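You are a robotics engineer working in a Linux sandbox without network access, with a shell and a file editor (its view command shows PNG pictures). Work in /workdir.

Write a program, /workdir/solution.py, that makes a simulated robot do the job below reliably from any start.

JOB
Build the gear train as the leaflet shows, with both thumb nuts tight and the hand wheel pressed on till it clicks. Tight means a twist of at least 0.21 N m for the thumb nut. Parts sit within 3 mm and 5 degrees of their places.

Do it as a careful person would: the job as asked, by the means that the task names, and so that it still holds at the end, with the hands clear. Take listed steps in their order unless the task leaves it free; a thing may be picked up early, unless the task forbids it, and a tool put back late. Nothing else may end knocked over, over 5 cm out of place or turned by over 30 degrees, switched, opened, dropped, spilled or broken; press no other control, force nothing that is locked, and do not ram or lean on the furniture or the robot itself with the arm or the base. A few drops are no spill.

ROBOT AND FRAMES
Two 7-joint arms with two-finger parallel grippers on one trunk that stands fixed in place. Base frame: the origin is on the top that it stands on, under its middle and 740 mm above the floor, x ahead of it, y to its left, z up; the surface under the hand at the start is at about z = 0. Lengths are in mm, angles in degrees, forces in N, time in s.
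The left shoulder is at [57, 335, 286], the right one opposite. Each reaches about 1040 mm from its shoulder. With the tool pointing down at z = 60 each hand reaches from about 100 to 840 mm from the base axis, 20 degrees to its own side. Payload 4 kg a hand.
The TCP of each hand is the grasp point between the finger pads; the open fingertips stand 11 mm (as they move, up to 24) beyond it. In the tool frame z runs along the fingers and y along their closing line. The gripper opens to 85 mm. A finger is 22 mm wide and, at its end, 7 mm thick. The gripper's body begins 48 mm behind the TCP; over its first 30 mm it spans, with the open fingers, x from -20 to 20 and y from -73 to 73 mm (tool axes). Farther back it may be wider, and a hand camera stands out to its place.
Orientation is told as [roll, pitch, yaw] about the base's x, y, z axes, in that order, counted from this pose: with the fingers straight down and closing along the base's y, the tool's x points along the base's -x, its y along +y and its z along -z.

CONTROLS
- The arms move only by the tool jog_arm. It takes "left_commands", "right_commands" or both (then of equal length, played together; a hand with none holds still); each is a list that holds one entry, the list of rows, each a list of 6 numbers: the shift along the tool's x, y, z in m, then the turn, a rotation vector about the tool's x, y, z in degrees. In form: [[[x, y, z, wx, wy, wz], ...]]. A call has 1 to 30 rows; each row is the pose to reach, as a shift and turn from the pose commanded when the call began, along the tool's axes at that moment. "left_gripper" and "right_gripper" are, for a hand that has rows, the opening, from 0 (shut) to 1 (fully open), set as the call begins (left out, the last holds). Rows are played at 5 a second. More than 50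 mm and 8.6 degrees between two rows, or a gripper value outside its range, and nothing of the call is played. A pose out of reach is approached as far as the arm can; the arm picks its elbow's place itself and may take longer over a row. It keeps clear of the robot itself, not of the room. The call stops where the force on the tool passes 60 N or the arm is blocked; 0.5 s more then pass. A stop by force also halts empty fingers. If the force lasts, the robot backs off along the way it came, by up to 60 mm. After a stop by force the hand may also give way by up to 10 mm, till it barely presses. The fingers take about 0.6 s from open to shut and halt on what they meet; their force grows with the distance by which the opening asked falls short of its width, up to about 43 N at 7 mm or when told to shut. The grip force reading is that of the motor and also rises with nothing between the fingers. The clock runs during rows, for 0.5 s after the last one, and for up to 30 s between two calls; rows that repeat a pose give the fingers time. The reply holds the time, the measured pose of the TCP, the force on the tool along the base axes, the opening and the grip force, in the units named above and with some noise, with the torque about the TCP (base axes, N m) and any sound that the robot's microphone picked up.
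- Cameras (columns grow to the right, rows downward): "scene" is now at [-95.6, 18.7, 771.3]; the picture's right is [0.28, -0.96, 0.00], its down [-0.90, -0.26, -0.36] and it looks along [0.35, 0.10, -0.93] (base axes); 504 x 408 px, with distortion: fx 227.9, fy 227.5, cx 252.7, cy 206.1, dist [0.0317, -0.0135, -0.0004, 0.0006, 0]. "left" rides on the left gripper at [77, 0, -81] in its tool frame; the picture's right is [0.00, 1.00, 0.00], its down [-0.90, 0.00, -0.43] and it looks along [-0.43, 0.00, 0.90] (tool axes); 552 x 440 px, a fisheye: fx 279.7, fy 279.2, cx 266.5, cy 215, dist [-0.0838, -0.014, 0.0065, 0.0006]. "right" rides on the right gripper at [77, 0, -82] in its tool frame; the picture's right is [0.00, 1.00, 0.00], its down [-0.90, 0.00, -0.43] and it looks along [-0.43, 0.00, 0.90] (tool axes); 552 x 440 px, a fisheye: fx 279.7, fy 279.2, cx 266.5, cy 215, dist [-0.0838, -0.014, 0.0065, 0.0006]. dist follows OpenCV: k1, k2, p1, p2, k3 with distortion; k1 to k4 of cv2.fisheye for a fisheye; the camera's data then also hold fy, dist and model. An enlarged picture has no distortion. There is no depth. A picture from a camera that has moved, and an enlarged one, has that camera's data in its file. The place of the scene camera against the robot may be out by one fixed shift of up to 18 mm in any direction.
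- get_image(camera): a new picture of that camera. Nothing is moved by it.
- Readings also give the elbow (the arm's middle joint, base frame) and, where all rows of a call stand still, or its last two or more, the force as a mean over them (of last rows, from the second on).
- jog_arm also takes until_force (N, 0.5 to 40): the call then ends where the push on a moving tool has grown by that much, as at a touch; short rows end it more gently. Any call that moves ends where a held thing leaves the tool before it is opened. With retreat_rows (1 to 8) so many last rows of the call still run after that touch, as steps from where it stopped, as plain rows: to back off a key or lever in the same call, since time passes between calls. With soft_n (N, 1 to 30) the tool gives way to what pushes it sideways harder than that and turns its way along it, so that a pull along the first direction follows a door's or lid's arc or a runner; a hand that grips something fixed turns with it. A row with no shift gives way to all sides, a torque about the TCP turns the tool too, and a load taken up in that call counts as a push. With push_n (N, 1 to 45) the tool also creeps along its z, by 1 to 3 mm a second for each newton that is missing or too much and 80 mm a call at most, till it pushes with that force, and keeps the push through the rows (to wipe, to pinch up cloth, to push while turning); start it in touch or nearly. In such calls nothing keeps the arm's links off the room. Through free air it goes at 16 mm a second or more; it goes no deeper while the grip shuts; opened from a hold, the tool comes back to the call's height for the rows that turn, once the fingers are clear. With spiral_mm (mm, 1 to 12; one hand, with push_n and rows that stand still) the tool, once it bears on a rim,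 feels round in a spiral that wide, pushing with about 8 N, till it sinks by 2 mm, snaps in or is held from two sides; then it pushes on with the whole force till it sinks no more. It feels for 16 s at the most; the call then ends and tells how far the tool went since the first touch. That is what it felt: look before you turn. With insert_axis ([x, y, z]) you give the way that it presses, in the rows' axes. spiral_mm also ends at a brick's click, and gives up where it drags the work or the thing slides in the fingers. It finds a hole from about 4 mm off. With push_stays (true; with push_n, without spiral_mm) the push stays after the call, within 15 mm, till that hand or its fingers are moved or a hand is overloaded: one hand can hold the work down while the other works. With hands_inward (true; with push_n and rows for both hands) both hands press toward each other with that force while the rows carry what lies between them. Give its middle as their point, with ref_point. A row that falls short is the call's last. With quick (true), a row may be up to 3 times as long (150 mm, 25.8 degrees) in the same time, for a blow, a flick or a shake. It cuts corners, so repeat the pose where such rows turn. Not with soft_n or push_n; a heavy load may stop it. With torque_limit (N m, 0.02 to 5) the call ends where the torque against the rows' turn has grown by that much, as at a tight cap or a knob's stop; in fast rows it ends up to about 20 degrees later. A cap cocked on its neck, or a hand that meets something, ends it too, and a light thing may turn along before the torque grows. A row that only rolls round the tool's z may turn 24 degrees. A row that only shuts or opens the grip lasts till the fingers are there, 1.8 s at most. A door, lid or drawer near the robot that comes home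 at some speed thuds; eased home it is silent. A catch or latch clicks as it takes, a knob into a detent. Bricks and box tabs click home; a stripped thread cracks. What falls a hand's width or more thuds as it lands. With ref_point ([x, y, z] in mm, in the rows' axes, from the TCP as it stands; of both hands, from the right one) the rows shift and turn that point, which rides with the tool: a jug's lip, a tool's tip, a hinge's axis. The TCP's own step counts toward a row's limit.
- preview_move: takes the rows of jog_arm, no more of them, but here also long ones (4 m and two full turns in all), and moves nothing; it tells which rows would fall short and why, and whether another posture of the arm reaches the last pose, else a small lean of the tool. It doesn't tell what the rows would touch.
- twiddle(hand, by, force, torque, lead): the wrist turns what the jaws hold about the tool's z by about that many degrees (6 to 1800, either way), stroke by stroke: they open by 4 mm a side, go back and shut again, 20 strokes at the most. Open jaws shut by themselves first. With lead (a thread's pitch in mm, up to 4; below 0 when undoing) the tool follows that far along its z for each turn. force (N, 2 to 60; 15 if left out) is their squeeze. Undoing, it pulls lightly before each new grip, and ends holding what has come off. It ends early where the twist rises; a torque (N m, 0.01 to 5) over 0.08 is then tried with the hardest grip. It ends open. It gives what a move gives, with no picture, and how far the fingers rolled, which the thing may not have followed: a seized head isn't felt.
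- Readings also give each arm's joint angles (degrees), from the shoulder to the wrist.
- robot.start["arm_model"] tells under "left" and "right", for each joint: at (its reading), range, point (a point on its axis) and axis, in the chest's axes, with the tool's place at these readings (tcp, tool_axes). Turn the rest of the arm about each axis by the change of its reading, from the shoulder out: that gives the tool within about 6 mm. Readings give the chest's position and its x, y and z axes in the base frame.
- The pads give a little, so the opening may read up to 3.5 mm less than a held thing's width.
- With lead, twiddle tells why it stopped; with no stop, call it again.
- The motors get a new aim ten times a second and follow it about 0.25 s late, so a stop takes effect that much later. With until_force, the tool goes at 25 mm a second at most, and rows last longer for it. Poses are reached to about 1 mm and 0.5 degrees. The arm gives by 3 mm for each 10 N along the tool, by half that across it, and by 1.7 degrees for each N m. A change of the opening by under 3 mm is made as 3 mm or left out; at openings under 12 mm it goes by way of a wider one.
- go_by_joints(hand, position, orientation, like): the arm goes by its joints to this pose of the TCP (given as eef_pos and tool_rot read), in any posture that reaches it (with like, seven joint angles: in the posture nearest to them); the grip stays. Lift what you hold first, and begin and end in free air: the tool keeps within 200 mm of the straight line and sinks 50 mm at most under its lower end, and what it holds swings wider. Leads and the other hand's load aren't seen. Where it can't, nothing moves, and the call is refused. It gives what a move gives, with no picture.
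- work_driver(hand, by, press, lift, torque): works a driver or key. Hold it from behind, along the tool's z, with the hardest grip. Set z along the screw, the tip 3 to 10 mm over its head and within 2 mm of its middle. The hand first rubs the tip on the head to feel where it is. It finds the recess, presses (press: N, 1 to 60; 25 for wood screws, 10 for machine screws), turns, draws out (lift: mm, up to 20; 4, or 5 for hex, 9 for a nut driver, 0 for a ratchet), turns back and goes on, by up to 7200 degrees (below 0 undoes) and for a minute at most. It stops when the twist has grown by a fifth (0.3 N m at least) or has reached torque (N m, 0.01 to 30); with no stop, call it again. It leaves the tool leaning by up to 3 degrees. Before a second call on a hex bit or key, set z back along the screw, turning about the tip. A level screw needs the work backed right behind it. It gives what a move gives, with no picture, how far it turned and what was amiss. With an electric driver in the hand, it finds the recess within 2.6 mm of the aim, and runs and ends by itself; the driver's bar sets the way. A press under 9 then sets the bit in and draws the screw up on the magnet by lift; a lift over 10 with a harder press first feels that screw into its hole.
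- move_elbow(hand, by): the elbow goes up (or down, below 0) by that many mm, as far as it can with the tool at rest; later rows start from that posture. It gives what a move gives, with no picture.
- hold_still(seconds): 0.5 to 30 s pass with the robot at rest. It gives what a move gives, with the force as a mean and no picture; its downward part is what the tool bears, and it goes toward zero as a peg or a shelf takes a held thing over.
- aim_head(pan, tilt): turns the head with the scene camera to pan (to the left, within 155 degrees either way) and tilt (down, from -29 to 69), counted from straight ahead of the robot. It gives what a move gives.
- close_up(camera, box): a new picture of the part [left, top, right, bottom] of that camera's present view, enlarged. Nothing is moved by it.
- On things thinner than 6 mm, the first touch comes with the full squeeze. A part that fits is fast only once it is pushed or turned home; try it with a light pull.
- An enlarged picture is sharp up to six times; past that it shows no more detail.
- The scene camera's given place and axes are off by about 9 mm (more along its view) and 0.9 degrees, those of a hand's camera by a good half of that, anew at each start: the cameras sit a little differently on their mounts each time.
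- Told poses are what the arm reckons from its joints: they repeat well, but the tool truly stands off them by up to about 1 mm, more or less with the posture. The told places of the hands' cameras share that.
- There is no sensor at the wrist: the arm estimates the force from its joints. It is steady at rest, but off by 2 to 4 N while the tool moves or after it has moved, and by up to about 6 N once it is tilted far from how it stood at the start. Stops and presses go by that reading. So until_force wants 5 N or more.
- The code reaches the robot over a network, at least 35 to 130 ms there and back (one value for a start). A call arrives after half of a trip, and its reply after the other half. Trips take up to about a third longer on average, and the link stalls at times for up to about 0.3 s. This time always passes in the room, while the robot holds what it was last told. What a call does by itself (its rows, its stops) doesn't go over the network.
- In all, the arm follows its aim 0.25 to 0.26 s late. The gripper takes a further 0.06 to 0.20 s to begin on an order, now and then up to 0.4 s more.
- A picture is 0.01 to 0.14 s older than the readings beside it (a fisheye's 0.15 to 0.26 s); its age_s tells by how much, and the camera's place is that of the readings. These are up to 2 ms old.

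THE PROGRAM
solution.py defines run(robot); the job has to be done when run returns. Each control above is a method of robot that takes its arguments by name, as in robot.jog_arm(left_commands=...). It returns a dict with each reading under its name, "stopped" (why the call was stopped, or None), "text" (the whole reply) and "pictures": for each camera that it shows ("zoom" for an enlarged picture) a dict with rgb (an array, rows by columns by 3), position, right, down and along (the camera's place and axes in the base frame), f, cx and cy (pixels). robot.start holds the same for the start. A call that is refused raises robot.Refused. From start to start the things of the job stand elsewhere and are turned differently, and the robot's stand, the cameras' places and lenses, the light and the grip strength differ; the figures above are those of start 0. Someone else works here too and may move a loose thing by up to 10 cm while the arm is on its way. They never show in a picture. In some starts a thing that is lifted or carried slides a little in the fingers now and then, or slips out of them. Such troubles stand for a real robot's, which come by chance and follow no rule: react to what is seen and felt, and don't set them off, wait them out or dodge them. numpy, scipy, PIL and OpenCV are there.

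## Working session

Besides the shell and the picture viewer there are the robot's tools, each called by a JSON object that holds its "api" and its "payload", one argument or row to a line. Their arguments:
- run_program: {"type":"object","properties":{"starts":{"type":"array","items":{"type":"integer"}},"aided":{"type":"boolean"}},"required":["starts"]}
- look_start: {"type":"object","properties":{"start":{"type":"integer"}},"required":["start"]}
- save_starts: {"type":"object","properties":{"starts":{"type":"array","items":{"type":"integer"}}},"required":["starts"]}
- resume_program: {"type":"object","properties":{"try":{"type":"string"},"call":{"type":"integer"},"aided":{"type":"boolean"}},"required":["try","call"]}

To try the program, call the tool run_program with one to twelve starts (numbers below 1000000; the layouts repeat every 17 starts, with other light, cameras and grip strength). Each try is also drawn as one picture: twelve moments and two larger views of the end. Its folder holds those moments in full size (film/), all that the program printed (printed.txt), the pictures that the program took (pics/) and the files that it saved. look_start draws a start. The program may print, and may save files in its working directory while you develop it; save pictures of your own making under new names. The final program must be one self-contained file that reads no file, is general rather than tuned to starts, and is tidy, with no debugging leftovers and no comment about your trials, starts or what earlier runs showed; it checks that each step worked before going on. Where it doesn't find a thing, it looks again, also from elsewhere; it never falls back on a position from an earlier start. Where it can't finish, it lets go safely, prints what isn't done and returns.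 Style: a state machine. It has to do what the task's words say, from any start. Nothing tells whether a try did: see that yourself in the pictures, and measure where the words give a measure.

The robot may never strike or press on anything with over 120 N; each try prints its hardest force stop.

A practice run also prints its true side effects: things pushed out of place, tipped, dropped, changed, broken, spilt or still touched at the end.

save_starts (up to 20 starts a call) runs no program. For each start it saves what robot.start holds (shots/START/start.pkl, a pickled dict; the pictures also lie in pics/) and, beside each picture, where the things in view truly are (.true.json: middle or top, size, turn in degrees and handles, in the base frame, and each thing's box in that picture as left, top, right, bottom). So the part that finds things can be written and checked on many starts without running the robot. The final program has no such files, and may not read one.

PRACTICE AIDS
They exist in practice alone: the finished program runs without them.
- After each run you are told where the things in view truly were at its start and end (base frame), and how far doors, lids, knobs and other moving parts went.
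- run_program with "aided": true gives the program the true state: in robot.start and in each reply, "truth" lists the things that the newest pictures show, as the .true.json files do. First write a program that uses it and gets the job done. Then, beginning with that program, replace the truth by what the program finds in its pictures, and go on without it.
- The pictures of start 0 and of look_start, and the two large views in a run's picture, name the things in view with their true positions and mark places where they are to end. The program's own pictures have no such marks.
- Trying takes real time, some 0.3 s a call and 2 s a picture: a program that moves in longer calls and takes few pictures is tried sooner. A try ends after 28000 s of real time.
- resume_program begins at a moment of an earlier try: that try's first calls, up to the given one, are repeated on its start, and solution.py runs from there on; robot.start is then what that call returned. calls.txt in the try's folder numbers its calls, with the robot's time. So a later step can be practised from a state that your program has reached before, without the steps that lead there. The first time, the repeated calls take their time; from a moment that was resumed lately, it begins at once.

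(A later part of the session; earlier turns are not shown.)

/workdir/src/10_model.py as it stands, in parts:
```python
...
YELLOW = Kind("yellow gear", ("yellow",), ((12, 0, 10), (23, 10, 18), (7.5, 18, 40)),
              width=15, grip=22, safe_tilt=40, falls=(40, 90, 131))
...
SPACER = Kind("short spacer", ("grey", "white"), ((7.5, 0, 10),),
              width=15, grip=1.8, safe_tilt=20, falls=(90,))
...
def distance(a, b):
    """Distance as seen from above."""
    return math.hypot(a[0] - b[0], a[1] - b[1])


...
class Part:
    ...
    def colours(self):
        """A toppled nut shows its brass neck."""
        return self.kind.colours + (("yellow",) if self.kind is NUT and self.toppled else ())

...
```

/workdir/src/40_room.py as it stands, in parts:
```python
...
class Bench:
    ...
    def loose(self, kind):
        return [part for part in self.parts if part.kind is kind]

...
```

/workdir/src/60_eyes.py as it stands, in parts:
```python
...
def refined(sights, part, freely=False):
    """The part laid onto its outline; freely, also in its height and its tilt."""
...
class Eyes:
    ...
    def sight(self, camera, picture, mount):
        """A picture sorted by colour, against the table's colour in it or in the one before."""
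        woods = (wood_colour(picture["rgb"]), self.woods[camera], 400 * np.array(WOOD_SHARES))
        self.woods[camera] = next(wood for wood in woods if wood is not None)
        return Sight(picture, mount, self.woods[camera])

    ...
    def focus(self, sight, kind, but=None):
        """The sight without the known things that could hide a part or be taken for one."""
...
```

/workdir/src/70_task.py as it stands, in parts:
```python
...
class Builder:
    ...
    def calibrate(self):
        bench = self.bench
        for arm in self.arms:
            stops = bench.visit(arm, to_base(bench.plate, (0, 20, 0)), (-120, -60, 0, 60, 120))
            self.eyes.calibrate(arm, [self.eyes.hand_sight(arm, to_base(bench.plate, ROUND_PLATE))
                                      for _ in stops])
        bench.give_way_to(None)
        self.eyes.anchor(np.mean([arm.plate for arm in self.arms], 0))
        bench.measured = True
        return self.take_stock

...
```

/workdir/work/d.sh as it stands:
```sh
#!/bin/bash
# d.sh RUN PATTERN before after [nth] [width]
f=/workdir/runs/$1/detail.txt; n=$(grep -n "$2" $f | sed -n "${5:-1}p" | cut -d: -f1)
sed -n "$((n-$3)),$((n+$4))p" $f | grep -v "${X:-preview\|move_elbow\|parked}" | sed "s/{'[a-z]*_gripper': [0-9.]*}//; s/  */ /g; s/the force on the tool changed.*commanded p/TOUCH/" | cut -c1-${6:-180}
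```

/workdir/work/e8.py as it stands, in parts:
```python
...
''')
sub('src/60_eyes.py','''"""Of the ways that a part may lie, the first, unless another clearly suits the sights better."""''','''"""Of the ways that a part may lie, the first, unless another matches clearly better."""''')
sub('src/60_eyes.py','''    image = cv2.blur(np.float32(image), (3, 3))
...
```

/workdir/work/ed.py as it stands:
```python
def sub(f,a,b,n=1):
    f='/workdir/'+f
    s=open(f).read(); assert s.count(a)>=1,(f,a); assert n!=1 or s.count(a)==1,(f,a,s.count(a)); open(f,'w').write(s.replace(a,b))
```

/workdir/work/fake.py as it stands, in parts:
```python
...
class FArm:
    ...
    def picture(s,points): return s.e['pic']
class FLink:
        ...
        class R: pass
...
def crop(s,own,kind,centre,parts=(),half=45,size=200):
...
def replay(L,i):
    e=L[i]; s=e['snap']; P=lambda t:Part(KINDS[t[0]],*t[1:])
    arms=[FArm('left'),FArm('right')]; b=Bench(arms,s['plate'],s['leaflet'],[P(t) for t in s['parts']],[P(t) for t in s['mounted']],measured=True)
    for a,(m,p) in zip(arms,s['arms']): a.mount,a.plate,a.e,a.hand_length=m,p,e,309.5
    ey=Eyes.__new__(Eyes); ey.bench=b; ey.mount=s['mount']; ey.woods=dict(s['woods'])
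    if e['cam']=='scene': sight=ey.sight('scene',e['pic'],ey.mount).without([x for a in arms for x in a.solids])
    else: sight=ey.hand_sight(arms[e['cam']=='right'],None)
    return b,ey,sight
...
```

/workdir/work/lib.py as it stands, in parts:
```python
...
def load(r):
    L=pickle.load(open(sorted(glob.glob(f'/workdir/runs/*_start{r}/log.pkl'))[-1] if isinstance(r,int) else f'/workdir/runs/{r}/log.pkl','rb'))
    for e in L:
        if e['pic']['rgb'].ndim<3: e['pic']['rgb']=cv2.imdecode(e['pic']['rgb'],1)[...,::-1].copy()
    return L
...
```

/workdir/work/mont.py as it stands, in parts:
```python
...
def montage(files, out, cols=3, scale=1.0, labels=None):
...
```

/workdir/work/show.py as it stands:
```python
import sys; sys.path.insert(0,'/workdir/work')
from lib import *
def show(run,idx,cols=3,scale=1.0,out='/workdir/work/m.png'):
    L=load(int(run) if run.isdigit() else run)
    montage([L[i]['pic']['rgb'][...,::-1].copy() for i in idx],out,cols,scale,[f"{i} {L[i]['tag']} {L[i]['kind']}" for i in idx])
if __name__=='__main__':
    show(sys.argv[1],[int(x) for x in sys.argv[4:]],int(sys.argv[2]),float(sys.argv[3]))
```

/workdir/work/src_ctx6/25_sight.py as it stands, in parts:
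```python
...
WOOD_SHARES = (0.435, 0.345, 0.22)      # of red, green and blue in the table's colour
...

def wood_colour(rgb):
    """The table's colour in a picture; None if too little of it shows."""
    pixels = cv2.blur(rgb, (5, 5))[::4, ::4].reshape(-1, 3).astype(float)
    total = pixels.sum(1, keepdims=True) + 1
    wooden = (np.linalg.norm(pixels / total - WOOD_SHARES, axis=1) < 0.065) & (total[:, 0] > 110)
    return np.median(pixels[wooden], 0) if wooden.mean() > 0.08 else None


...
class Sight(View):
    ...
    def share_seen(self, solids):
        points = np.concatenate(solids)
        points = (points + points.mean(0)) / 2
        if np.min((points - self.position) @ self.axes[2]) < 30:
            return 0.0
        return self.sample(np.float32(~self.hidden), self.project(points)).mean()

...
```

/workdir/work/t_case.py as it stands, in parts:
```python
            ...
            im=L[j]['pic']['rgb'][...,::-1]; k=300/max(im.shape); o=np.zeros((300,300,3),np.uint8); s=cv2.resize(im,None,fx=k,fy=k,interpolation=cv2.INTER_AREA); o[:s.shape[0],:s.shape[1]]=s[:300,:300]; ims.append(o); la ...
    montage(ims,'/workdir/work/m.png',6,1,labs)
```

```bash
cd /workdir; X=zzz work/d.sh 026_start162 "SETBACK the right arm fell" 24 10 1 200
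```

```text
FIND short spacer cpu 11
CHOOSE_GRASP short spacer cpu 11
 move_elbow [ 60.4 50.1 -10.3 63. 8.7 67.5 87.9] 
 plan right [286.5 233.5 7.5] [126.7 -28. 5. 15.8 16. 0. 0. ] 5 [337.6 243.2 0. ]
APPROACH short spacer cpu 11
 145 250.8 r [279.3 243.9 128.4 126.8 -28.2] w32.0/0 F[ 2.7 -0.6 1. ] | [283.0, 237.0, 7.0] rel [ 50.5 -1.5 110.6] tilt 90 z [-3.0, 17.0]
 pic 38 right
 148 253.2 r [278.4 244.3 122.9 126.3 -27.8] w32.0/0 F[ 3.1 -0.6 1.9] | [283.0, 237.0, 7.0] rel [ 46.4 -0.1 106.5] tilt 90 z [-3.0, 17.0]
 149 256.5 r [278.6 244.1 71.7 126.3 -27.8] w32.0/0 F[0.5 0. 1.4] {'until_force': 9.0} | [283.0, 237.0, 7.0] rel [22.8 -0.4 61.1] tilt 90 z [-3.0, 17.0]
 pic 39 right
 part short spacer [286.7 233.4 7.5] yaw 126 tilt 90 q 1.00 checked | err [0.8 0.4 0.5] tilt 90
GRASP short spacer cpu 11
 152 258.7 r [279.5 243.9 71.4 125.7 -28.2] w32.0/0 F[0.2 0.4 0.6] | [283.0, 237.0, 7.0] rel [23.7 -1.3 60.4] tilt 90 z [-3.0, 17.0]
 153 261.7 r [279. 244.2 28.4 125.7 -28.1] w32.0/0 F[-1.1 -1. 0.8] {'until_force': 9.0} | [283.0, 237.0, 7.0] rel [ 2.9 -1. 22.7] tilt 90 z [-3.0, 17.0]
 154 263.4 r [279. 244.2 28.4 125.7 -28.1] w14.0/43 F[-0.8 -1.1 0.9] | [283.0, 237.0, 7.0] rel [ 2.9 -1. 22.7] tilt 90 z [-3.0, 17.0]
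 155 265.2 r [278.9 243.2 126.5 125.7 -28.1] w14.0/43 F[0.2 1.5 0.7] | [283.0, 237.0, 105.0] rel [ 3.6 -0.3 22.5] tilt 90 z [96.0, 115.0]
CARRY short spacer cpu 11
 156 272.1 r [316.9 241.7 111.9 5.4 59.3] w14.0/43 F[-1.3 -1.7 1.9] | [336.0, 244.0, 102.0] rel [ 1.3 -0.4 21.6] tilt 178 z [97.0, 108.0] !!SLIDE
SET_DOWN short spacer cpu 11
 157 273.0 r [317.1 241.6 112.2 5.4 59.3] w14.0/42 F[-1.2 -1.5 2. ] | [337.0, 244.0, 103.0] rel [ 2.3 -0.5 21.9] tilt 178 z [97.0, 108.0]
 158 278.4 r [317.6 242.2 22.2 5.3 59.4] w14.0/43 F[-0.8 -0.6 3.6] {'until_force': 9.0} | [337.0, 244.0, 13.0] rel [ 2. 0. 21.5] tilt 178 z [7.0, 18.0]
 159 279.9 r [317.2 242.6 21.8 5.4 59.4] w29.6/0 F[-1. 1.3 3.4] | [321.0, 240.0, 7.0] rel [-10.9 3. 10.6] tilt 90 z [-3.0, 17.0]
 160 281.1 r [317.4 241.9 102.7 5.5 59.3] w30.0/0 F[-2.1 -0.6 -0.1] ['right hand out of reach, approached as far as the arm can: row 3 (row 3: the arm would mee'] | [321.0, 240.0, 7.0] rel [-80.6 1.8 
 161 281.9 r [317.4 242. 102.2 5.5 59.4] w30.0/0 F[-2.2 -0.9 0.2] ['right hand out of reach, approached as far as the arm can: row 1 (row 1: the arm would mee'] | [321.0, 240.0, 7.0] rel [-80.2 1.9 51
SETBACK the right arm fell short
RECOVER short spacer cpu 11
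 162 282.6 r [317.4 241.9 103.1 5.5 59.4] w30.0/0 F[-2.6 -1.1 0.2] ['right hand out of reach, approached as far as the arm can: row 1 (row 1: the arm would mee'] | [321.0, 240.0, 7.0] rel [-81. 1.8 51
 163 283.4 r [317.4 242. 103.1 5.5 59.4] w30.0/0 F[-2.7 -1.2 0.4] ['right hand out of reach, approached as far as the arm can: row 1 (row 1: the arm would mee'] | [321.0, 240.0, 7.0] rel [-81. 1.9 51.
SETBACK the right arm fell short
RECOVER short spacer cpu 11
 164 284.1 r [317.4 241.9 103.1 5.5 59.4] w30.0/0 F[-2.5 -1.1 0.2] ['right hand out of reach, approached as far as the arm can: row 1 (row 1: the arm would mee'] | [321.0, 240.0, 7.0] rel [-81. 1.8 51
 165 284.9 r [317.4 242. 103.1 5.5 59.4] w30.0/0 F[-2.7 -1.3 0.1] ['right hand out of reach, approached as far as the arm can: row 1 (row 1: the arm would mee'] | [321.0, 240.0, 7.0] rel [-81. 1.9 51.
SETBACK the right arm fell short
RECOVER short spacer cpu 11
 166 285.6 r [317.4 241.9 103.1 5.5 59.4] w30.0/0 F[-2.7 -1. 0.2] ['right hand out of reach, approached as far as the arm can: row 1 (row 1: the arm would mee'] | [321.0, 240.0, 7.0] rel [-81. 1.8 51.
```

```bash
cd /workdir; work/d.sh 026_start164 "SETBACK it is not home" 22 40 1 210; grep -n "plan \|SETBACK\|part .*checked" runs/026_start158/detail.txt | cut -c1-170;  grep -n "plan \|SETBACK\|part .*checked" runs/026_start164/detail.txt | cut -c1-170 | head -16
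```

```text
 394 1145.2 r [98.8 96.6 28.8 89.9 0. ] w51.3/0 F[ 1.7 -0.2 1.8] {'until_force': 9.0} | [98.0, 98.0, 11.0] rel [ 1.4 -0.7 17.8] tilt 0 z [0.0, 22.0]
 395 1146.9 r [98.8 96.6 29. 89.9 0. ] w34.8/43 F[ 1.6 -0.2 2.3] | [99.0, 98.0, 11.0] rel [ 1.4 0.3 18. ] tilt 0 z [0.0, 22.0]
 396 1148.7 r [ 98.5 96.7 127.2 90. 0.2] w34.8/43 F[ 1.1 -1.2 0.1] | [99.0, 98.0, 109.0] rel [ 1.2 0.5 18.2] tilt 0 z [98.0, 121.0]
CARRY hand wheel cpu 21
 397 1151.0 r [263.5 85.8 127. 44.8 0. ] w34.8/42 F[-0.5 -0.9 1.1] | [264.0, 87.0, 109.0] rel [ 1.2 -0.5 18. ] tilt 0 z [98.0, 120.0]
ALIGN hand wheel cpu 21
 398 1152.0 r [262.1 85.7 111.9 44.9 0. ] w34.8/43 F[-0.7 -0.8 1.1] | [263.0, 87.0, 94.0] rel [ 1.6 -0.3 17.9] tilt 0 z [83.0, 105.0]
SEAT hand wheel cpu 21
 399 1153.5 r [262.3 86.5 104.5 44.9 0. ] w34.8/43 F[-0.2 -0.6 2.8] {'until_force': 9.0} row 5 (right hand): TOUCH | [263.0, 87.0, 87.0] rel [ 0.8 0.1 17.5] tilt 0 z [75.0, 98.0]
 400 1157.3 r [261.6 86.1 96.2 45. -0.3] w34.8/43 F[-0.7 0.1 2.5] {'push_n': 10, 'spiral_mm': 3} stopped in row 5 (right hand): it sank and bears again, or is hel ['the right tool went since the first touch: [-
 401 1159.1 r [261.6 86.1 96.2 45. -0.3] w49.3/0 F[-0.7 0.2 1.8] | [263.0, 86.0, 78.0] rel [ 1. 1. 18.2] tilt 0 z [67.0, 89.0]
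 402 1160.0 r [261.6 85.6 128.1 44.9 -0.2] w49.3/0 F[-0.4 0.4 0.9] | [263.0, 86.0, 78.0] rel [ 1.4 0.4 50.1] tilt 0 z [67.0, 89.0]
PRESS hand wheel cpu 21
 403 1161.8 r [261.5 85.7 127.8 45. -0.3] w0.0/34 F[-0.5 0.5 1. ] | [263.0, 86.0, 78.0] rel [ 1.5 0.6 49.8] tilt 0 z [67.0, 89.0]
 404 1162.8 r [262.4 86.1 123.1 45. -0. ] w0.0/34 F[0.9 0.4 2.1] | [263.0, 86.0, 78.0] rel [ 0.4 0.6 45.1] tilt 0 z [67.0, 89.0]
 405 1164.4 r [262.5 86.8 112.9 45. 0.1] w0.0/33 F[-0.4 -1.5 9.5] {'until_force': 9.0} | [263.0, 86.0, 78.0] rel [-0.3 1. 34.9] tilt 0 z [67.0, 89.0]
 406 1168.0 r [262.2 87.8 111.3 45. -0. ] w0.0/33 F[-2.9 -8.6 43.8] {'push_n': 45.0} ['heard: snap'] | [262.0, 87.0, 77.0] rel [-0.7 0.5 34.3] tilt 2 z [65.0, 89.0]
 407 1169.3 r [262.2 86.2 112.7 45. 0.1] w0.0/34 F[ 1. -1.7 0.6] | [263.0, 85.0, 77.0] rel [-0.3 1.5 35.7] tilt 0 z [66.0, 88.0]
 408 1170.3 r [262.1 86.1 138.8 45. 0.1] w0.0/34 F[ 0.2 -1.3 2. ] | [263.0, 85.0, 77.0] rel [-0.2 1.5 61.8] tilt 0 z [66.0, 88.0]
 409 1172.1 r [262.1 86.1 138.6 45. 0.1] w51.7/0 F[ 0. -1.2 2. ] | [263.0, 85.0, 77.0] rel [-0.2 1.5 61.6] tilt 0 z [66.0, 88.0]
INSPECT hand wheel cpu 21
 pic 73 right
SETBACK it is not home
RECOVER hand wheel cpu 21
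TAKE_STOCK hand wheel cpu 21
 412 1177.7 r [262.1 86.1 320.2 -80. -0.1] w85.1/0 F[ 1.6 -0.7 0.6] | [263.0, 85.0, 77.0] rel [ 1.7 -0.3 243.2] tilt 0 z [66.0, 88.0]
 413 1181.7 r [ 472.8 -352.8 319.5 -79.9 -0.2] w85.1/0 F[1. 0.8 1. ] | [263.0, 85.0, 77.0] rel [-467. 129.8 244.1] tilt 0 z [66.0, 88.0]
 414 1185.7 r [ 123.9 -693.1 322.6 -80.3 0.3] w85.1/0 F[1.2 0.4 2.6] | [263.0, 85.0, 77.0] rel [-744.8 -268.6 241.2] tilt 0 z [66.0, 88.0]
 pic 74 scene
 pic 75 scene
 pic 76 scene
 pic 77 scene
 pic 78 scene
 pic 79 scene
 part hand wheel [262.4 85.7 71.5] yaw 225 tilt 0 q 0.84 checked | err [-0.6 0.7 5.5] tilt 0
FIND hand wheel cpu 22
CHOOSE_GRASP hand wheel cpu 22
 plan right [262.4 85.7 71.5] [420. 0. 6. 35. 16. 0. 0.] 45 None
APPROACH hand wheel cpu 22
 424 1194.4 r [ 473. -245.9 323. 8.5 -0.1] w51.3/0 F[-1. 0.4 0.4] | [263.0, 85.0, 77.0] rel [-158.4 -358.7 245.7] tilt 0 z [66.0, 88.0]
 425 1199.0 r [263.1 85.1 128. 59.9 0.2] w51.3/0 F[ 2. -1.3 1.2] | [263.0, 85.0, 77.0] rel [-0.3 -0.2 51. ] tilt 0 z [66.0, 88.0]
 pic 80 right
 428 1201.3 r [262.4 85.8 123.5 60.4 -0. ] w51.3/0 F[ 1.1 -2.1 2.1] | [263.0, 85.0, 77.0] rel [-0.4 1.2 46.5] tilt 0 z [66.0, 88.0]
 429 1202.5 r [262.3 85.5 128.2 60.4 0.1] w51.3/0 F[ 0.9 -1.6 2. ] {'until_force': 9.0} | [263.0, 85.0, 77.0] rel [-0.2 1.1 51.2] tilt 0 z [66.0, 88.0]
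 pic 81 right
 part hand wheel [262.4 85.7 71.5] yaw 225 tilt 0 q 0.84 checked | err [-0.6 0.7 5.5] tilt 0
GRASP hand wheel cpu 23
 432 1204.7 r [262.4 86.4 127.7 59.9 0.3] w51.3/0 F[ 0. -1.3 2.5] | [263.0, 85.0, 77.0] rel [-1.2 1. 50.7] tilt 0 z [66.0, 88.0]
 433 1205.7 r [262.2 86.1 127.8 59.9 -0.1] w51.3/0 F[ 0.1 -0.6 1.5] | [263.0, 85.0, 77.0] rel [-0.5 1.2 50.8] tilt 0 z [66.0, 88.0]
 434 1207.9 r [262.2 85.1 100.2 59.9 -0.2] w51.3/0 F[-0.1 -2.4 3.6] {'until_force': 9.0} | [263.0, 85.0, 77.0] rel [ 0.4 0.7 23.2] tilt 0 z [66.0, 88.0]
 435 1209.7 r [262.3 85.1 100.4 59.9 -0.1] w36.1/43 F[-0.1 -2.2 3.9] | [262.0, 85.0, 77.0] rel [-0.2 -0.2 23.4] tilt 0 z [66.0, 88.0]
SEAT hand wheel cpu 23
 436 1210.9 r [262.3 85.3 100.4 59.9 -0.2] w36.1/43 F[-0.2 -1.4 2.7] {'until_force': 9.0} row 3 (right hand): TOUCH | [262.0, 86.0, 77.0] rel [ 0.5 -0.6 23.4] tilt 0 z [66.0, 88.0]
 437 1228.0 r [263.6 85.6 100.4 59. -0.1] w36.1/43 F[-4.4 -0.9 6.2] {'push_n': 10, 'spiral_mm': 3} ['the right tool went since the first touch: [1.0, -0.1, 0.0]'] | [263.0, 86.0, 77.0] rel [ 0.1 -0.5 23.4] tilt
 438 1229.2 r [263.4 86. 100.5 60.1 -0.3] w36.1/42 F[ 0.4 -1.5 2.9] {'until_force': 9.0} row 3 (right hand): TOUCH | [263.0, 86.0, 77.0] rel [-0.1 -0.2 23.5] tilt 1 z [66.0, 89.0]
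 439 1246.4 r [263.8 85.2 100.4 59.7 0.1] w36.1/43 F[-1.8 2.1 8.9] {'push_n': 10, 'spiral_mm': 5} ['the right tool went since the first touch: [0.4, -0.9, 0.0]'] | [263.0, 86.0, 77.0] rel [ 0.2 -0.8 23.4] tilt 
 440 1247.6 r [263.8 85.2 100.5 59.7 0.1] w36.1/43 F[ 1.2 -1.1 1.8] {'until_force': 9.0} row 3 (right hand): TOUCH | [263.0, 86.0, 77.0] rel [ 0.2 -0.7 23.5] tilt 1 z [66.0, 89.0]
 441 1264.7 r [262.6 83.8 100.3 59.1 1.4] w36.1/43 F[4.4 6. 7.9] {'push_n': 10, 'spiral_mm': 8} ['the right tool went since the first touch: [-1.1, -1.8, -0.1]'] | [263.0, 85.0, 77.0] rel [ 0.7 0.1 23.3] tilt 1
 442 1266.9 r [262.8 83.9 100.4 59.1 1.5] w49.3/0 F[1.3 0. 1.4] | [262.0, 86.0, 77.0] rel [ 0.8 -1.4 23.5] tilt 0 z [66.0, 88.0]
72:  plan right [228.1 259.7  -0. ] [434.6   0.   14.   15.   16.    0.    0. ] 135 None
102:   part yellow gear [101.    9.3  31.9] yaw 1 tilt 131 q 0.96 checked | err [ 5.1  1.5 -1.2] tilt 0
105:  plan right [101.    9.3  31.9] [180.6  56.   14.   50.5  16.    0.    0. ] 95 [ 130.8 -122.8    0. ]
112:   part yellow gear [100.8   7.8  31.9] yaw -2 tilt 131 q 0.84 checked | err [ 4.9 -0.7 -1.2] tilt 0
141:   part yellow gear [ 135.3 -120.6   31.9] yaw 108 tilt 131 q 0.93 checked | err [ 0.6 -0.3  0.8] tilt 130
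145:  plan left [ 135.3 -120.6   31.9] [288.    0.   14.   50.5  16.    0.    0. ] -85 [ 130.5 -165.2    0. ]
152:   part yellow gear [ 135.2 -120.    31.9] yaw 111 tilt 131 q 0.94 checked | err [-0.2  0.1  0.8] tilt 130
173:   part yellow gear [ 130.9 -176.6   31.9] yaw 92 tilt 131 q 0.93 checked | err [0.5 0.5 0.8] tilt 130
176:  plan left [ 130.9 -176.6   31.9] [271.5  48.   14.   50.5  16.    0.    0. ] -165 [ 130.5 -165.2    0. ]
183:   part yellow gear [ 131.5 -176.3   31.9] yaw 92 tilt 131 q 0.93 checked | err [1.  0.7 0.8] tilt 130
206:   part yellow gear [ 107.  -178.5   -0. ] yaw 0 tilt -0 q 0.92 checked | err [ 0.   0.5 -0. ] tilt 0
210:  plan left [ 107.  -178.5   -0. ] [644.6   0.   22.   15.   16.    0.    0. ] -45 None
217:   part yellow gear [ 106.7 -178.8   -0. ] yaw 0 tilt -0 q 0.93 checked | err [-0.3  0.2 -0. ] tilt 0
253:  plan left [190.   -5.8  -0. ] [659.6   0.    1.8  15.   16.    0.    0. ] -45 None
286:  plan right [181.8  94.   -0. ] [434.6   0.   21.5  15.   16.    0.    0. ] -45 None
315:  plan right [ 491.8 -471.3   -0. ] [344.6   0.   42.   12.   16.    0.    0. ] -45 None
342:  plan right [461.3 -84.5   0. ] [614.6   0.   15.   18.   16.    0.    0. ] 135 None
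371:  plan right [ 525.1 -211.7   -0. ] [374.6   0.   15.   18.   16.    0.    0. ] -45 None
403:  plan left [361.  -62.4  16. ] [314.6   0.   -3.   26.   16.    0.    0. ] -45 None
432:  plan left [ 288.3 -270.1   -0. ] [644.6   0.    2.5  28.   16.    0.    0. ] -45 None
465:  plan left [ 495.8 -135.3   -0. ] [614.6   0.    2.5  28.   16.    0.    0. ] -45 None
496:  plan left [ 246.6 -219.6    0. ] [644.6   0.    6.   35.   16.    0.    0. ] -45 None
73:  plan right [123.5 182.5  -0. ] [435.   0.  14.  15.  16.   0.   0.] 45 None
101:  plan right [198.6 261.5   0. ] [435.   0.  22.  15.  16.   0.   0.] 45 None
127:  plan right [400.3  30.1  -0. ] [465.    0.    1.8  15.   16.    0.    0. ] 45 None
149:   part short spacer [399.8  29.4   0. ] yaw 0 tilt 0 q 0.99 checked | err [-0.2 -0.6  0. ] tilt 0
157:  plan right [399.8  29.4   0. ] [360.    0.    1.8  15.   16.    0.    0. ] 45 None
170:  plan right [287.3  11.1   0. ] [390.    0.    1.8  15.    7.    0.    0. ] 45 None
178:SETBACK no arm can take the short spacer
213:   part short spacer [399.8  29.5   0. ] yaw 0 tilt 0 q 0.99 checked | err [-0.2 -0.5  0. ] tilt 0
220:  plan right [399.8  29.5   0. ] [495.    0.    1.8  15.   16.    0.    0. ] 45 None
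243:   part short spacer [400.   29.3   4.5] yaw 0 tilt 0 q 1.00 checked | err [ 0.  -0.7  4.5] tilt 0
251:  plan right [400.   29.3   4.5] [465.    0.    1.8  15.   16.    0.    0. ] 45 None
260:   part short spacer [400.8  29.5   4.5] yaw 0 tilt 0 q 0.74 checked | err [ 0.8 -0.5  4.5] tilt 0
283:  plan left [313.7 366.8  -0. ] [375.    0.   21.5  15.   16.    0.    0. ] 45 None
309:  plan left [  45.  -179.8   -0. ] [225.   0.  42.  12.  16.   0.   0.] -135 None
343:  plan right [259.3 217.4  -0. ] [435.   0.  15.  18.  16.   0.   0.] 45 None
371:  plan right [184.5 -25.1   6. ] [390.   0.  15.  18.  16.   0.   0.] 45 None
```

```bash
cd /workdir; sed -n '56,70p;96,103p' runs/026_start158/detail.txt | cut -c1-170 | grep -v "move_elbow"; grep -n "pic\|^[A-Z]\|part" runs/026_start164/detail.txt | sed -n '/APPROACH short/,/GRASP short/p' | cut -c1-120 | tr '\n' ';' | sed 's/  */ /g; s/short spacer//g; s/cpu [0-9]*//g'; cd work; cat > t_c1.py <<'EOF'
from fake import *
ims=[];labs=[]
for r,kind,c,step in ((158,YELLOW,(111,8,20),(0,1)),(164,SPACER,(400,30,5),(2,))):
    L=load(r); c=np.array(c,float); n=0
    for i,e in enumerate(L):
        if e['step'] in step and e['state'] in('take_stock','examine','approach'):
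            b,ey,s=replay(L,i); p=Part(kind,c*(1,1,0))
            if s.share_seen(p.solids)<.3: continue
            old=[q for q in b.loose(kind) if distance(q.middle,c)<30]
            own=ey.focus(s,kind,but=old[0] if old else None); u=refined([own],p)
            ims.append(crop(s,own,kind,c,[(u,(0,255,0))],45 if kind is YELLOW else 25,220)); labs.append(f"{i} {e['state'][:4]} {u.quality:.2f} s{own.share_seen(p.solids):.2f}"); n+=1
            if n>=(7 if kind is YELLOW else 14): break
montage(ims,'/workdir/work/m.png',7,1,labs)
EOF
python3 t_c1.py
```

```text
   pic 19 scene
   pic 20 scene
   part red gear [228.1 259.7  -0. ] yaw -0 tilt -0 q 0.95  | err [ 3.1  0.7 -0. ] tilt 0
   part yellow gear [101.    9.3  31.9] yaw 1 tilt 131 q 0.96  | err [ 5.1  1.5 -1.2] tilt 0
   part green gear [181.8  93.9  -0. ] yaw -0 tilt 0 q 0.98  | err [ 1.8  0.9 -0. ] tilt 0
   part hand wheel [ 246.5 -220.5   -0. ] yaw -0 tilt 0 q 0.97  | err [ 0.5  0.5 -0. ] tilt 0
   part bearing bridge [362.9 -64.3  16. ] yaw 315 tilt 0 q 1.00  | err [ 1.9 -0.3 -0. ] tilt 0
   part thumb nut [ 288.3 -270.1   -0. ] yaw -0 tilt 0 q 1.00  | err [-0.7 -0.1 -0.5] tilt 0
   part thumb nut [ 496.7 -136.    -0. ] yaw 0 tilt 0 q 1.00  | err [-0.3 -1.  -0.5] tilt 0
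   part blue pinion [ 491.7 -471.3   -0. ] yaw 0 tilt -0 q 0.86  | err [-2.3 -1.3 -0. ] tilt 0
   part long pillar [ 525.1 -211.7   -0. ] yaw 0 tilt -0 q 0.97  | err [-0.9 -1.7  0.5] tilt 0
   part long pillar [461.3 -84.5   0. ] yaw -0 tilt 0 q 0.98  | err [ 0.3 -0.5  0.5] tilt 0
   part short spacer [190.   -5.9  -0. ] yaw 0 tilt -0 q 0.99  | err [ 2.   0.1 -0. ] tilt 0
FIND red gear cpu 7
CHOOSE_GRASP red gear cpu 7
  83 155.2 r [263.3 -86.2  50.  135.    0.5] w28.8/0 F[-0.7 -1.7  0.3] {'right_gripper': 0.3411764705882353}   | [263.0, -85.0, 32.0] rel [ 0.9  0.7 18. ] tilt 0 z [12.0,
  84 156.6 r [263.5 -86.  128.5 135.    0.5] w28.8/0 F[-0.5  0.3  1.6]    | [263.0, -85.0, 32.0] rel [ 0.2  0.5 96.5] tilt 0 z [12.0, 52.0]
INSPECT red gear cpu 7
   pic 23 right
FIND yellow gear cpu 7
EXAMINE yellow gear cpu 7
   part yellow gear [101.    9.3  31.9] yaw 1 tilt 131 q 0.96 checked | err [ 5.1  1.5 -1.2] tilt 0
FIND yellow gear cpu 8
128:APPROACH  ;130: pic 27 right;131: part  [404.7 26.3 7.5] yaw 147 tilt 90 q 0.92 | err [ 0.5 -0.9 2.5] tilt 0;132:FIND  ;133:EXAMINE  ;144: pic 28 left;146: pic 29 left;148: pic 30 left;149: part  [399.8 29.4 0. ] yaw 0 tilt 0 q 0.99 checked | err [-0.2 -0.6 0. ] tilt 0;150:FIND  ;151:CHOOSE_GRASP  ;158:APPROACH  ;162: pic 31 right;163:FIND  ;164:SEARCH  ;165: pic 32 right;166: part  [395.5 27.1 7.5] yaw 32 tilt 90 q 0.93 | err [-0.2 -0.2 2.5] tilt 0;167: part  [287.3 11.1 0. ] yaw 0 tilt 0 q 0.71 | err [-112.7 -18.9 0. ] tilt 0;168:FIND  ;169:CHOOSE_GRASP  ;171:APPROACH  ;173: pic 33 right;174: part  [287.3 11.1 0. ] yaw 0 tilt 0 q 0.71 | err [-112.7 -18.9 0. ] tilt 0;175: part  [401.1 28.4 -0. ] yaw 0 tilt -0 q 0.91 | err [ 1.1 -1.6 -0. ] tilt 0;176:FIND  ;177:CHOOSE_GRASP  ;221:APPROACH  ;224: pic 43 right;225: part  [395.8 28.9 7.5] yaw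 0 tilt 90 q 0.76 | err [ 0.8 -1. 2.5] tilt 0;226:FIND  ;227:EXAMINE  ;238: pic 44 left;240: pic 45 left;242: pic 46 left;243: part  [400. 29.3 4.5] yaw 0 tilt 0 q 1.00 checked | err [ 0. -0.7 4.5] tilt 0;244:FIND  ;245:CHOOSE_GRASP  ;252:APPROACH  ;256: pic 47 right;259: pic 48 right;260: part  [400.8 29.5 4.5] yaw 0 tilt 0 q 0.74 checked | err [ 0.8 -0.5 4.5] tilt 0;261:GRASP  ;
```

View /workdir/work/m.png

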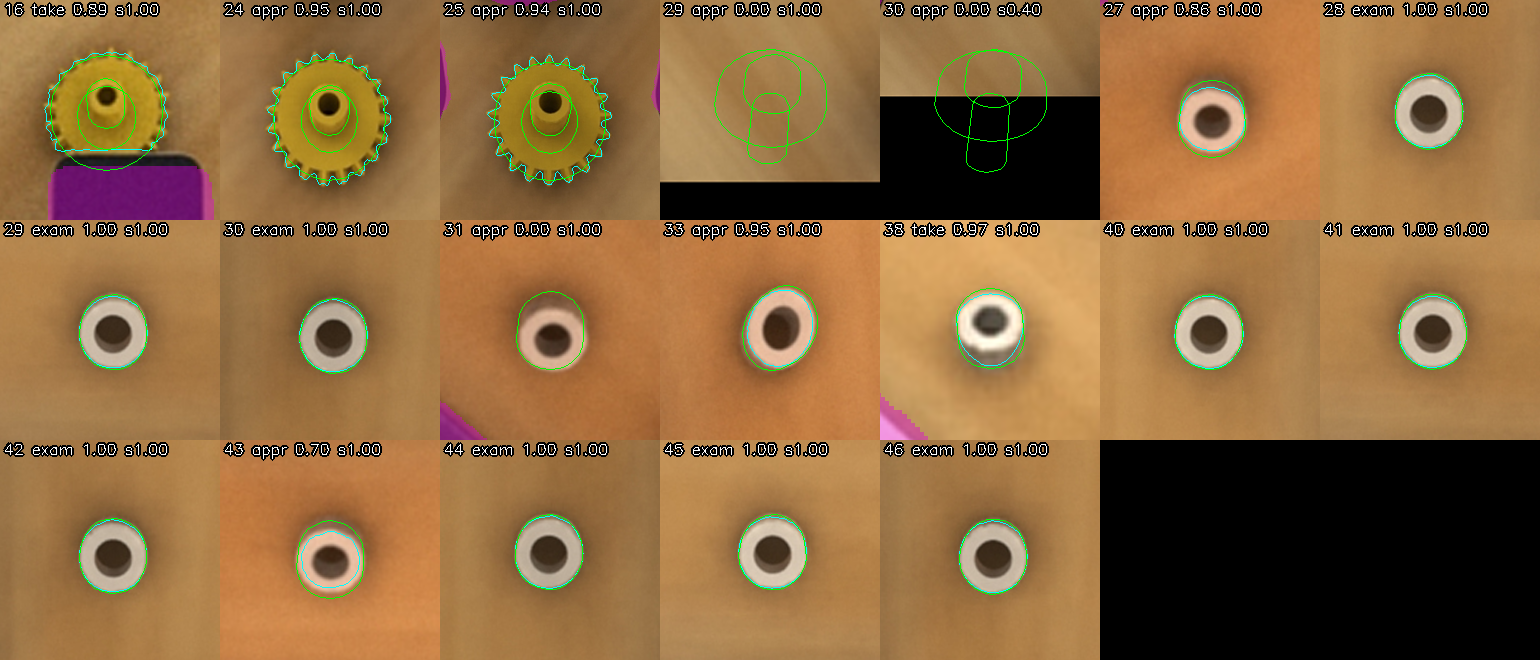

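```bash
cd /workdir/work; cat > t_wood.py <<'EOF'
from fake import *
import glob
from PIL import Image
def mode(rgb,c=np.array(WOOD_SHARES),tols=(0.13,0.08,0.05,0.04)):
    px=cv2.blur(rgb,(5,5))[::4,::4].reshape(-1,3).astype(float); tot=px.sum(1,keepdims=True)+1; sh=px/tot
    for t in tols:
        w=(np.linalg.norm(sh-c,axis=1)<t)&(tot[:,0]>110)
        if w.mean()<.03: return np.full(3,np.nan),0
        c=np.median(sh[w],0)
    return c,w.mean()
L=load(164)
for i in (7,8,9,21,23,27,31,32,33,43,47,48,73):
    e=L[i]; w=wood_colour(e['pic']['rgb']); print(i,e['cam'],e['state'],None if w is None else (w/w.sum()).round(3),w,mode(e['pic']['rgb'])[0].round(3))
S={}
for f in sorted(glob.glob('/workdir/shots/*/pics/000_*.png'))+sorted(glob.glob('/workdir/runs/*/pics/000_*.png')):
    c,m=mode(np.array(Image.open(f).convert('RGB'))); S[(f.split('/')[3].split('start')[-1],f.split('_')[-1])]=(c,m,np.linalg.norm(c-WOOD_SHARES))
np.set_printoptions(precision=3)
print(len(S),np.nanmean([v[0] for v in S.values()],0))
for k,v in sorted(S.items(),key=lambda kv:-np.nan_to_num(kv[1][2],nan=1))[:14]: print(k,v[0],round(v[1],2),round(v[2],3))
print(sorted(round(v[1],2) for v in S.values())[:10])
EOF
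python3 t_wood.py | sed 's/np.float64//g'; python3 show.py 164 4 0.6 27 31 43 73
```

```text
7 left calibrate [0.45 0.34 0.2 ] [182. 137.  82.] [0.45 0.34 0.21]
8 right calibrate [0.47 0.33 0.2 ] [209. 144.  87.] [0.49 0.32 0.19]
9 right calibrate [0.47 0.33 0.2 ] [221. 152.  92.] [0.49 0.32 0.18]
21 right approach [0.48 0.33 0.2 ] [196. 134.  81.] [0.48 0.33 0.19]
23 right inspect [0.48 0.32 0.2 ] [167. 113.  70.] [0.39 0.32 0.28]
27 right approach [0.47 0.33 0.2 ] [206. 144.  88.] [0.5  0.32 0.18]
31 right approach [0.43 0.32 0.25] [200. 146. 115.] [0.41 0.32 0.27]
32 right search [0.47 0.32 0.21] [222. 154. 100.] [0.41 0.32 0.26]
33 right approach [0.46 0.33 0.21] [154. 112.  71.] [0.5  0.32 0.18]
43 right approach [0.45 0.33 0.22] [196. 141.  95.] [0.4  0.32 0.28]
47 right approach [0.47 0.33 0.2 ] [204. 143.  88.] [0.5  0.32 0.18]
48 right approach [0.46 0.33 0.21] [158. 111.  72.] [0.5  0.32 0.18]
73 right inspect [0.45 0.32 0.22] [153. 110.  76.] [0.39 0.32 0.28]
195 [0.41  0.344 0.244]
('31', 'scene.png') [0.345 0.34  0.312] 0.54 0.129
('15', 'right.png') [0.348 0.337 0.313] 0.42 0.127
('154', 'right.png') [0.351 0.336 0.31 ] 0.44 0.123
('34', 'right.png') [0.353 0.334 0.311] 0.46 0.123
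('143', 'right.png') [0.352 0.336 0.31 ] 0.44 0.123
('13', 'right.png') [0.352 0.338 0.309] 0.51 0.122
('7', 'right.png') [0.353 0.336 0.309] 0.45 0.121
('21', 'scene.png') [0.347 0.345 0.304] 0.47 0.121
('133', 'right.png') [0.354 0.335 0.308] 0.43 0.12
('135', 'scene.png') [0.352 0.341 0.304] 0.47 0.118
('124', 'scene.png') [0.352 0.343 0.303] 0.49 0.118
('158', 'left.png') [0.357 0.337 0.304] 0.41 0.115
('137', 'right.png') [0.357 0.338 0.303] 0.45 0.115
('27', 'scene.png') [0.353 0.345 0.3  ] 0.45 0.114
[(0.22), (0.26), (0.29), (0.31), (0.31), (0.32), (0.33), (0.34), (0.34), (0.34)]
```

View /workdir/work/m.png

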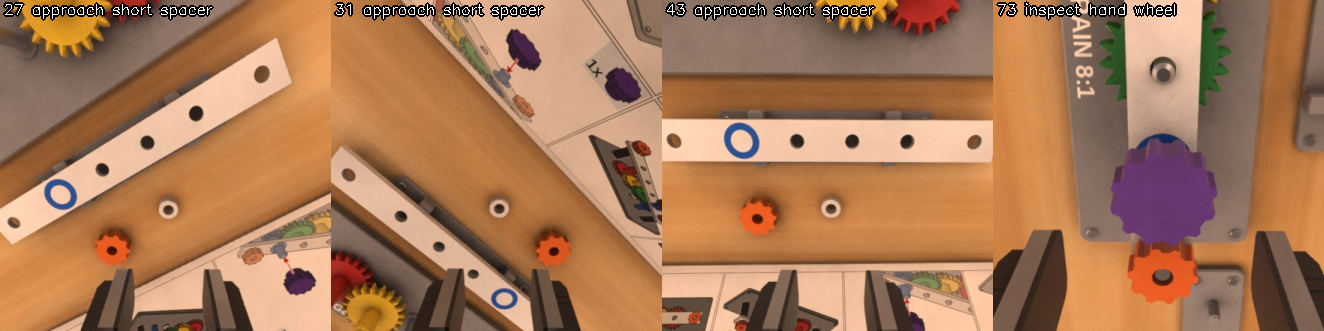

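```bash
cd /workdir/work; cat > e9.py <<'EOF'
from ed import sub
sub('src/25_sight.py','''def wood_colour(rgb):
    """The table's colour in a picture; None if too little of it shows."""
    pixels = cv2.blur(rgb, (5, 5))[::4, ::4].reshape(-1, 3).astype(float)
    total = pixels.sum(1, keepdims=True) + 1
    wooden = (np.linalg.norm(pixels / total - WOOD_SHARES, axis=1) < 0.065) & (total[:, 0] > 110)
    return np.median(pixels[wooden], 0) if wooden.mean() > 0.08 else None
''','''def pixels_like(rgb, colour, tolerance):
    """The lit pixels that have about the hue of a colour, and their share of the picture."""
    pixels = cv2.blur(rgb, (5, 5))[::4, ::4].reshape(-1, 3).astype(float)
    total = pixels.sum(1) + 1
    gaps = np.linalg.norm(pixels / total[:, None] - np.divide(colour, sum(colour)), axis=1)
    alike = (gaps < tolerance) & (total > 110)
    return pixels[alike], alike.mean()


def wood_colour(rgb, before=None):
    """The table's colour in a picture; as it was before, if too little of it shows.

    In a camera's first picture, whatever its cast, it is the warmest of the common colours.
    """
    if before is None:
        pixels, _ = pixels_like(rgb, WOOD_SHARES, 0.13)
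        before = pixels[np.argsort(pixels[:, 2] / pixels[:, 0])[len(pixels) // 6]]
    for _ in range(3):
        pixels, share = pixels_like(rgb, before, 0.04)
        if share > 0.08:
            before = np.median(pixels, 0)
    return before
''')
sub('src/60_eyes.py','''        woods = (wood_colour(picture["rgb"]), self.woods[camera], 400 * np.array(WOOD_SHARES))
        self.woods[camera] = next(wood for wood in woods if wood is not None)
''','''        self.woods[camera] = wood_colour(picture["rgb"], self.woods[camera])
''')
EOF
cat > t_wood.py <<'EOF'
from fake import *
import glob
from PIL import Image
def old(rgb):
    pixels = cv2.blur(rgb, (5, 5))[::4, ::4].reshape(-1, 3).astype(float)
    total = pixels.sum(1, keepdims=True) + 1
    wooden = (np.linalg.norm(pixels / total - WOOD_SHARES, axis=1) < 0.065) & (total[:, 0] > 110)
    return np.median(pixels[wooden], 0) if wooden.mean() > 0.08 else None
N=lambda w:w/w.sum(); np.set_printoptions(precision=3); R=[]
for f in sorted(glob.glob('/workdir/runs/0*/log.pkl')):
    r=f.split('/')[-2]
    if int(r[:3])<15 or r[:3]=='023': continue
    L=load(r)
    for cam in('scene','left','right'):
        g=glob.glob(f'/workdir/shots/{r.split("start")[1]}/pics/000_{cam}.png')+glob.glob(f'/workdir/runs/{r}/pics/000_{cam}.png')
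        P=[e['pic']['rgb'] for e in L if e['cam']==cam]
        if not P: continue
        first=np.array(Image.open(g[0]).convert('RGB')) if g else P[0]
        w0=w=wood_colour(first); d=[]; do=[]
        for p in P:
            w=wood_colour(p,w); d.append(np.linalg.norm(N(w)-N(w0))); o=old(p); do.append(0 if o is None else np.linalg.norm(N(o)-N(w)))
        R.append((max(d),r,cam,bool(g),N(w0),np.median(d),max(do),int(np.argmax(d))))
R.sort(key=lambda x:-x[0])
for x in R[:8]: print(x)
print(len(R),sum(x[3] for x in R))
for x in sorted(R,key=lambda x:-x[6])[:5]: print(x)
S=[]
for f in sorted(glob.glob('/workdir/shots/*/pics/000_*.png')):
    rgb=np.array(Image.open(f).convert('RGB')); w=wood_colour(rgb); S.append((pixels_like(rgb,w,.04)[1],f[15:],N(w),np.linalg.norm(N(w)-WOOD_SHARES)))
for x in sorted(S)[:4]+sorted(S,key=lambda x:-x[3])[:4]: print(x)
EOF
python3 e9.py; python3 t_wood.py | sed 's/np.float64//g; s/array//; s/\(\.[0-9][0-9][0-9]\)[0-9]*/\1/g'
```

```text
((0.034), '026_start159', 'left', True, ([0.445, 0.344, 0.212]), (0.011), (0.008), 10)
((0.033), '024_start138', 'left', True, ([0.434, 0.346, 0.219]), (0.007), (0.005), 26)
((0.031), '026_start157', 'right', True, ([0.447, 0.335, 0.218]), (0.011), (0.004), 7)
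((0.031), '026_start159', 'right', True, ([0.46 , 0.337, 0.202]), (0.011), (0.046), 7)
((0.030), '022_start123', 'left', True, ([0.414, 0.349, 0.237]), (0.007), (0.002), 35)
((0.029), '026_start160', 'left', True, ([0.411, 0.346, 0.243]), (0.008), (0.007), 16)
((0.027), '024_start147', 'left', True, ([0.453, 0.338, 0.209]), (0.009), (0.005), 25)
((0.026), '026_start155', 'left', True, ([0.429, 0.344, 0.227]), (0.009), (0.003), 13)
117 84
((0.011), '026_start164', 'right', True, ([0.492, 0.325, 0.183]), (0.006), (0.110), 23)
((0.021), '026_start164', 'left', True, ([0.45, 0.34, 0.21]), (0.006), (0.047), 22)
((0.031), '026_start159', 'right', True, ([0.46 , 0.337, 0.202]), (0.011), (0.046), 7)
((0.020), '026_start157', 'left', True, ([0.442, 0.339, 0.219]), (0.009), (0.034), 22)
((0.018), '025_start154', 'left', True, ([0.446, 0.342, 0.212]), (0.005), (0.033), 27)
((0.217), '36/pics/000_right.png', ([0.428, 0.346, 0.226]), (0.008))
((0.262), '5/pics/000_left.png', ([0.418, 0.342, 0.239]), (0.025))
((0.269), '7/pics/000_right.png', ([0.442, 0.343, 0.215]), (0.008))
((0.270), '31/pics/000_scene.png', ([0.419, 0.344, 0.236]), (0.022))
((0.365), '35/pics/000_scene.png', ([0.392, 0.353, 0.255]), (0.056))
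((0.357), '14/pics/000_scene.png', ([0.403, 0.345, 0.253]), (0.046))
((0.319), '5/pics/000_scene.png', ([0.404, 0.342, 0.253]), (0.045))
((0.514), '5/pics/000_right.png', ([0.408, 0.344, 0.249]), (0.039))
```

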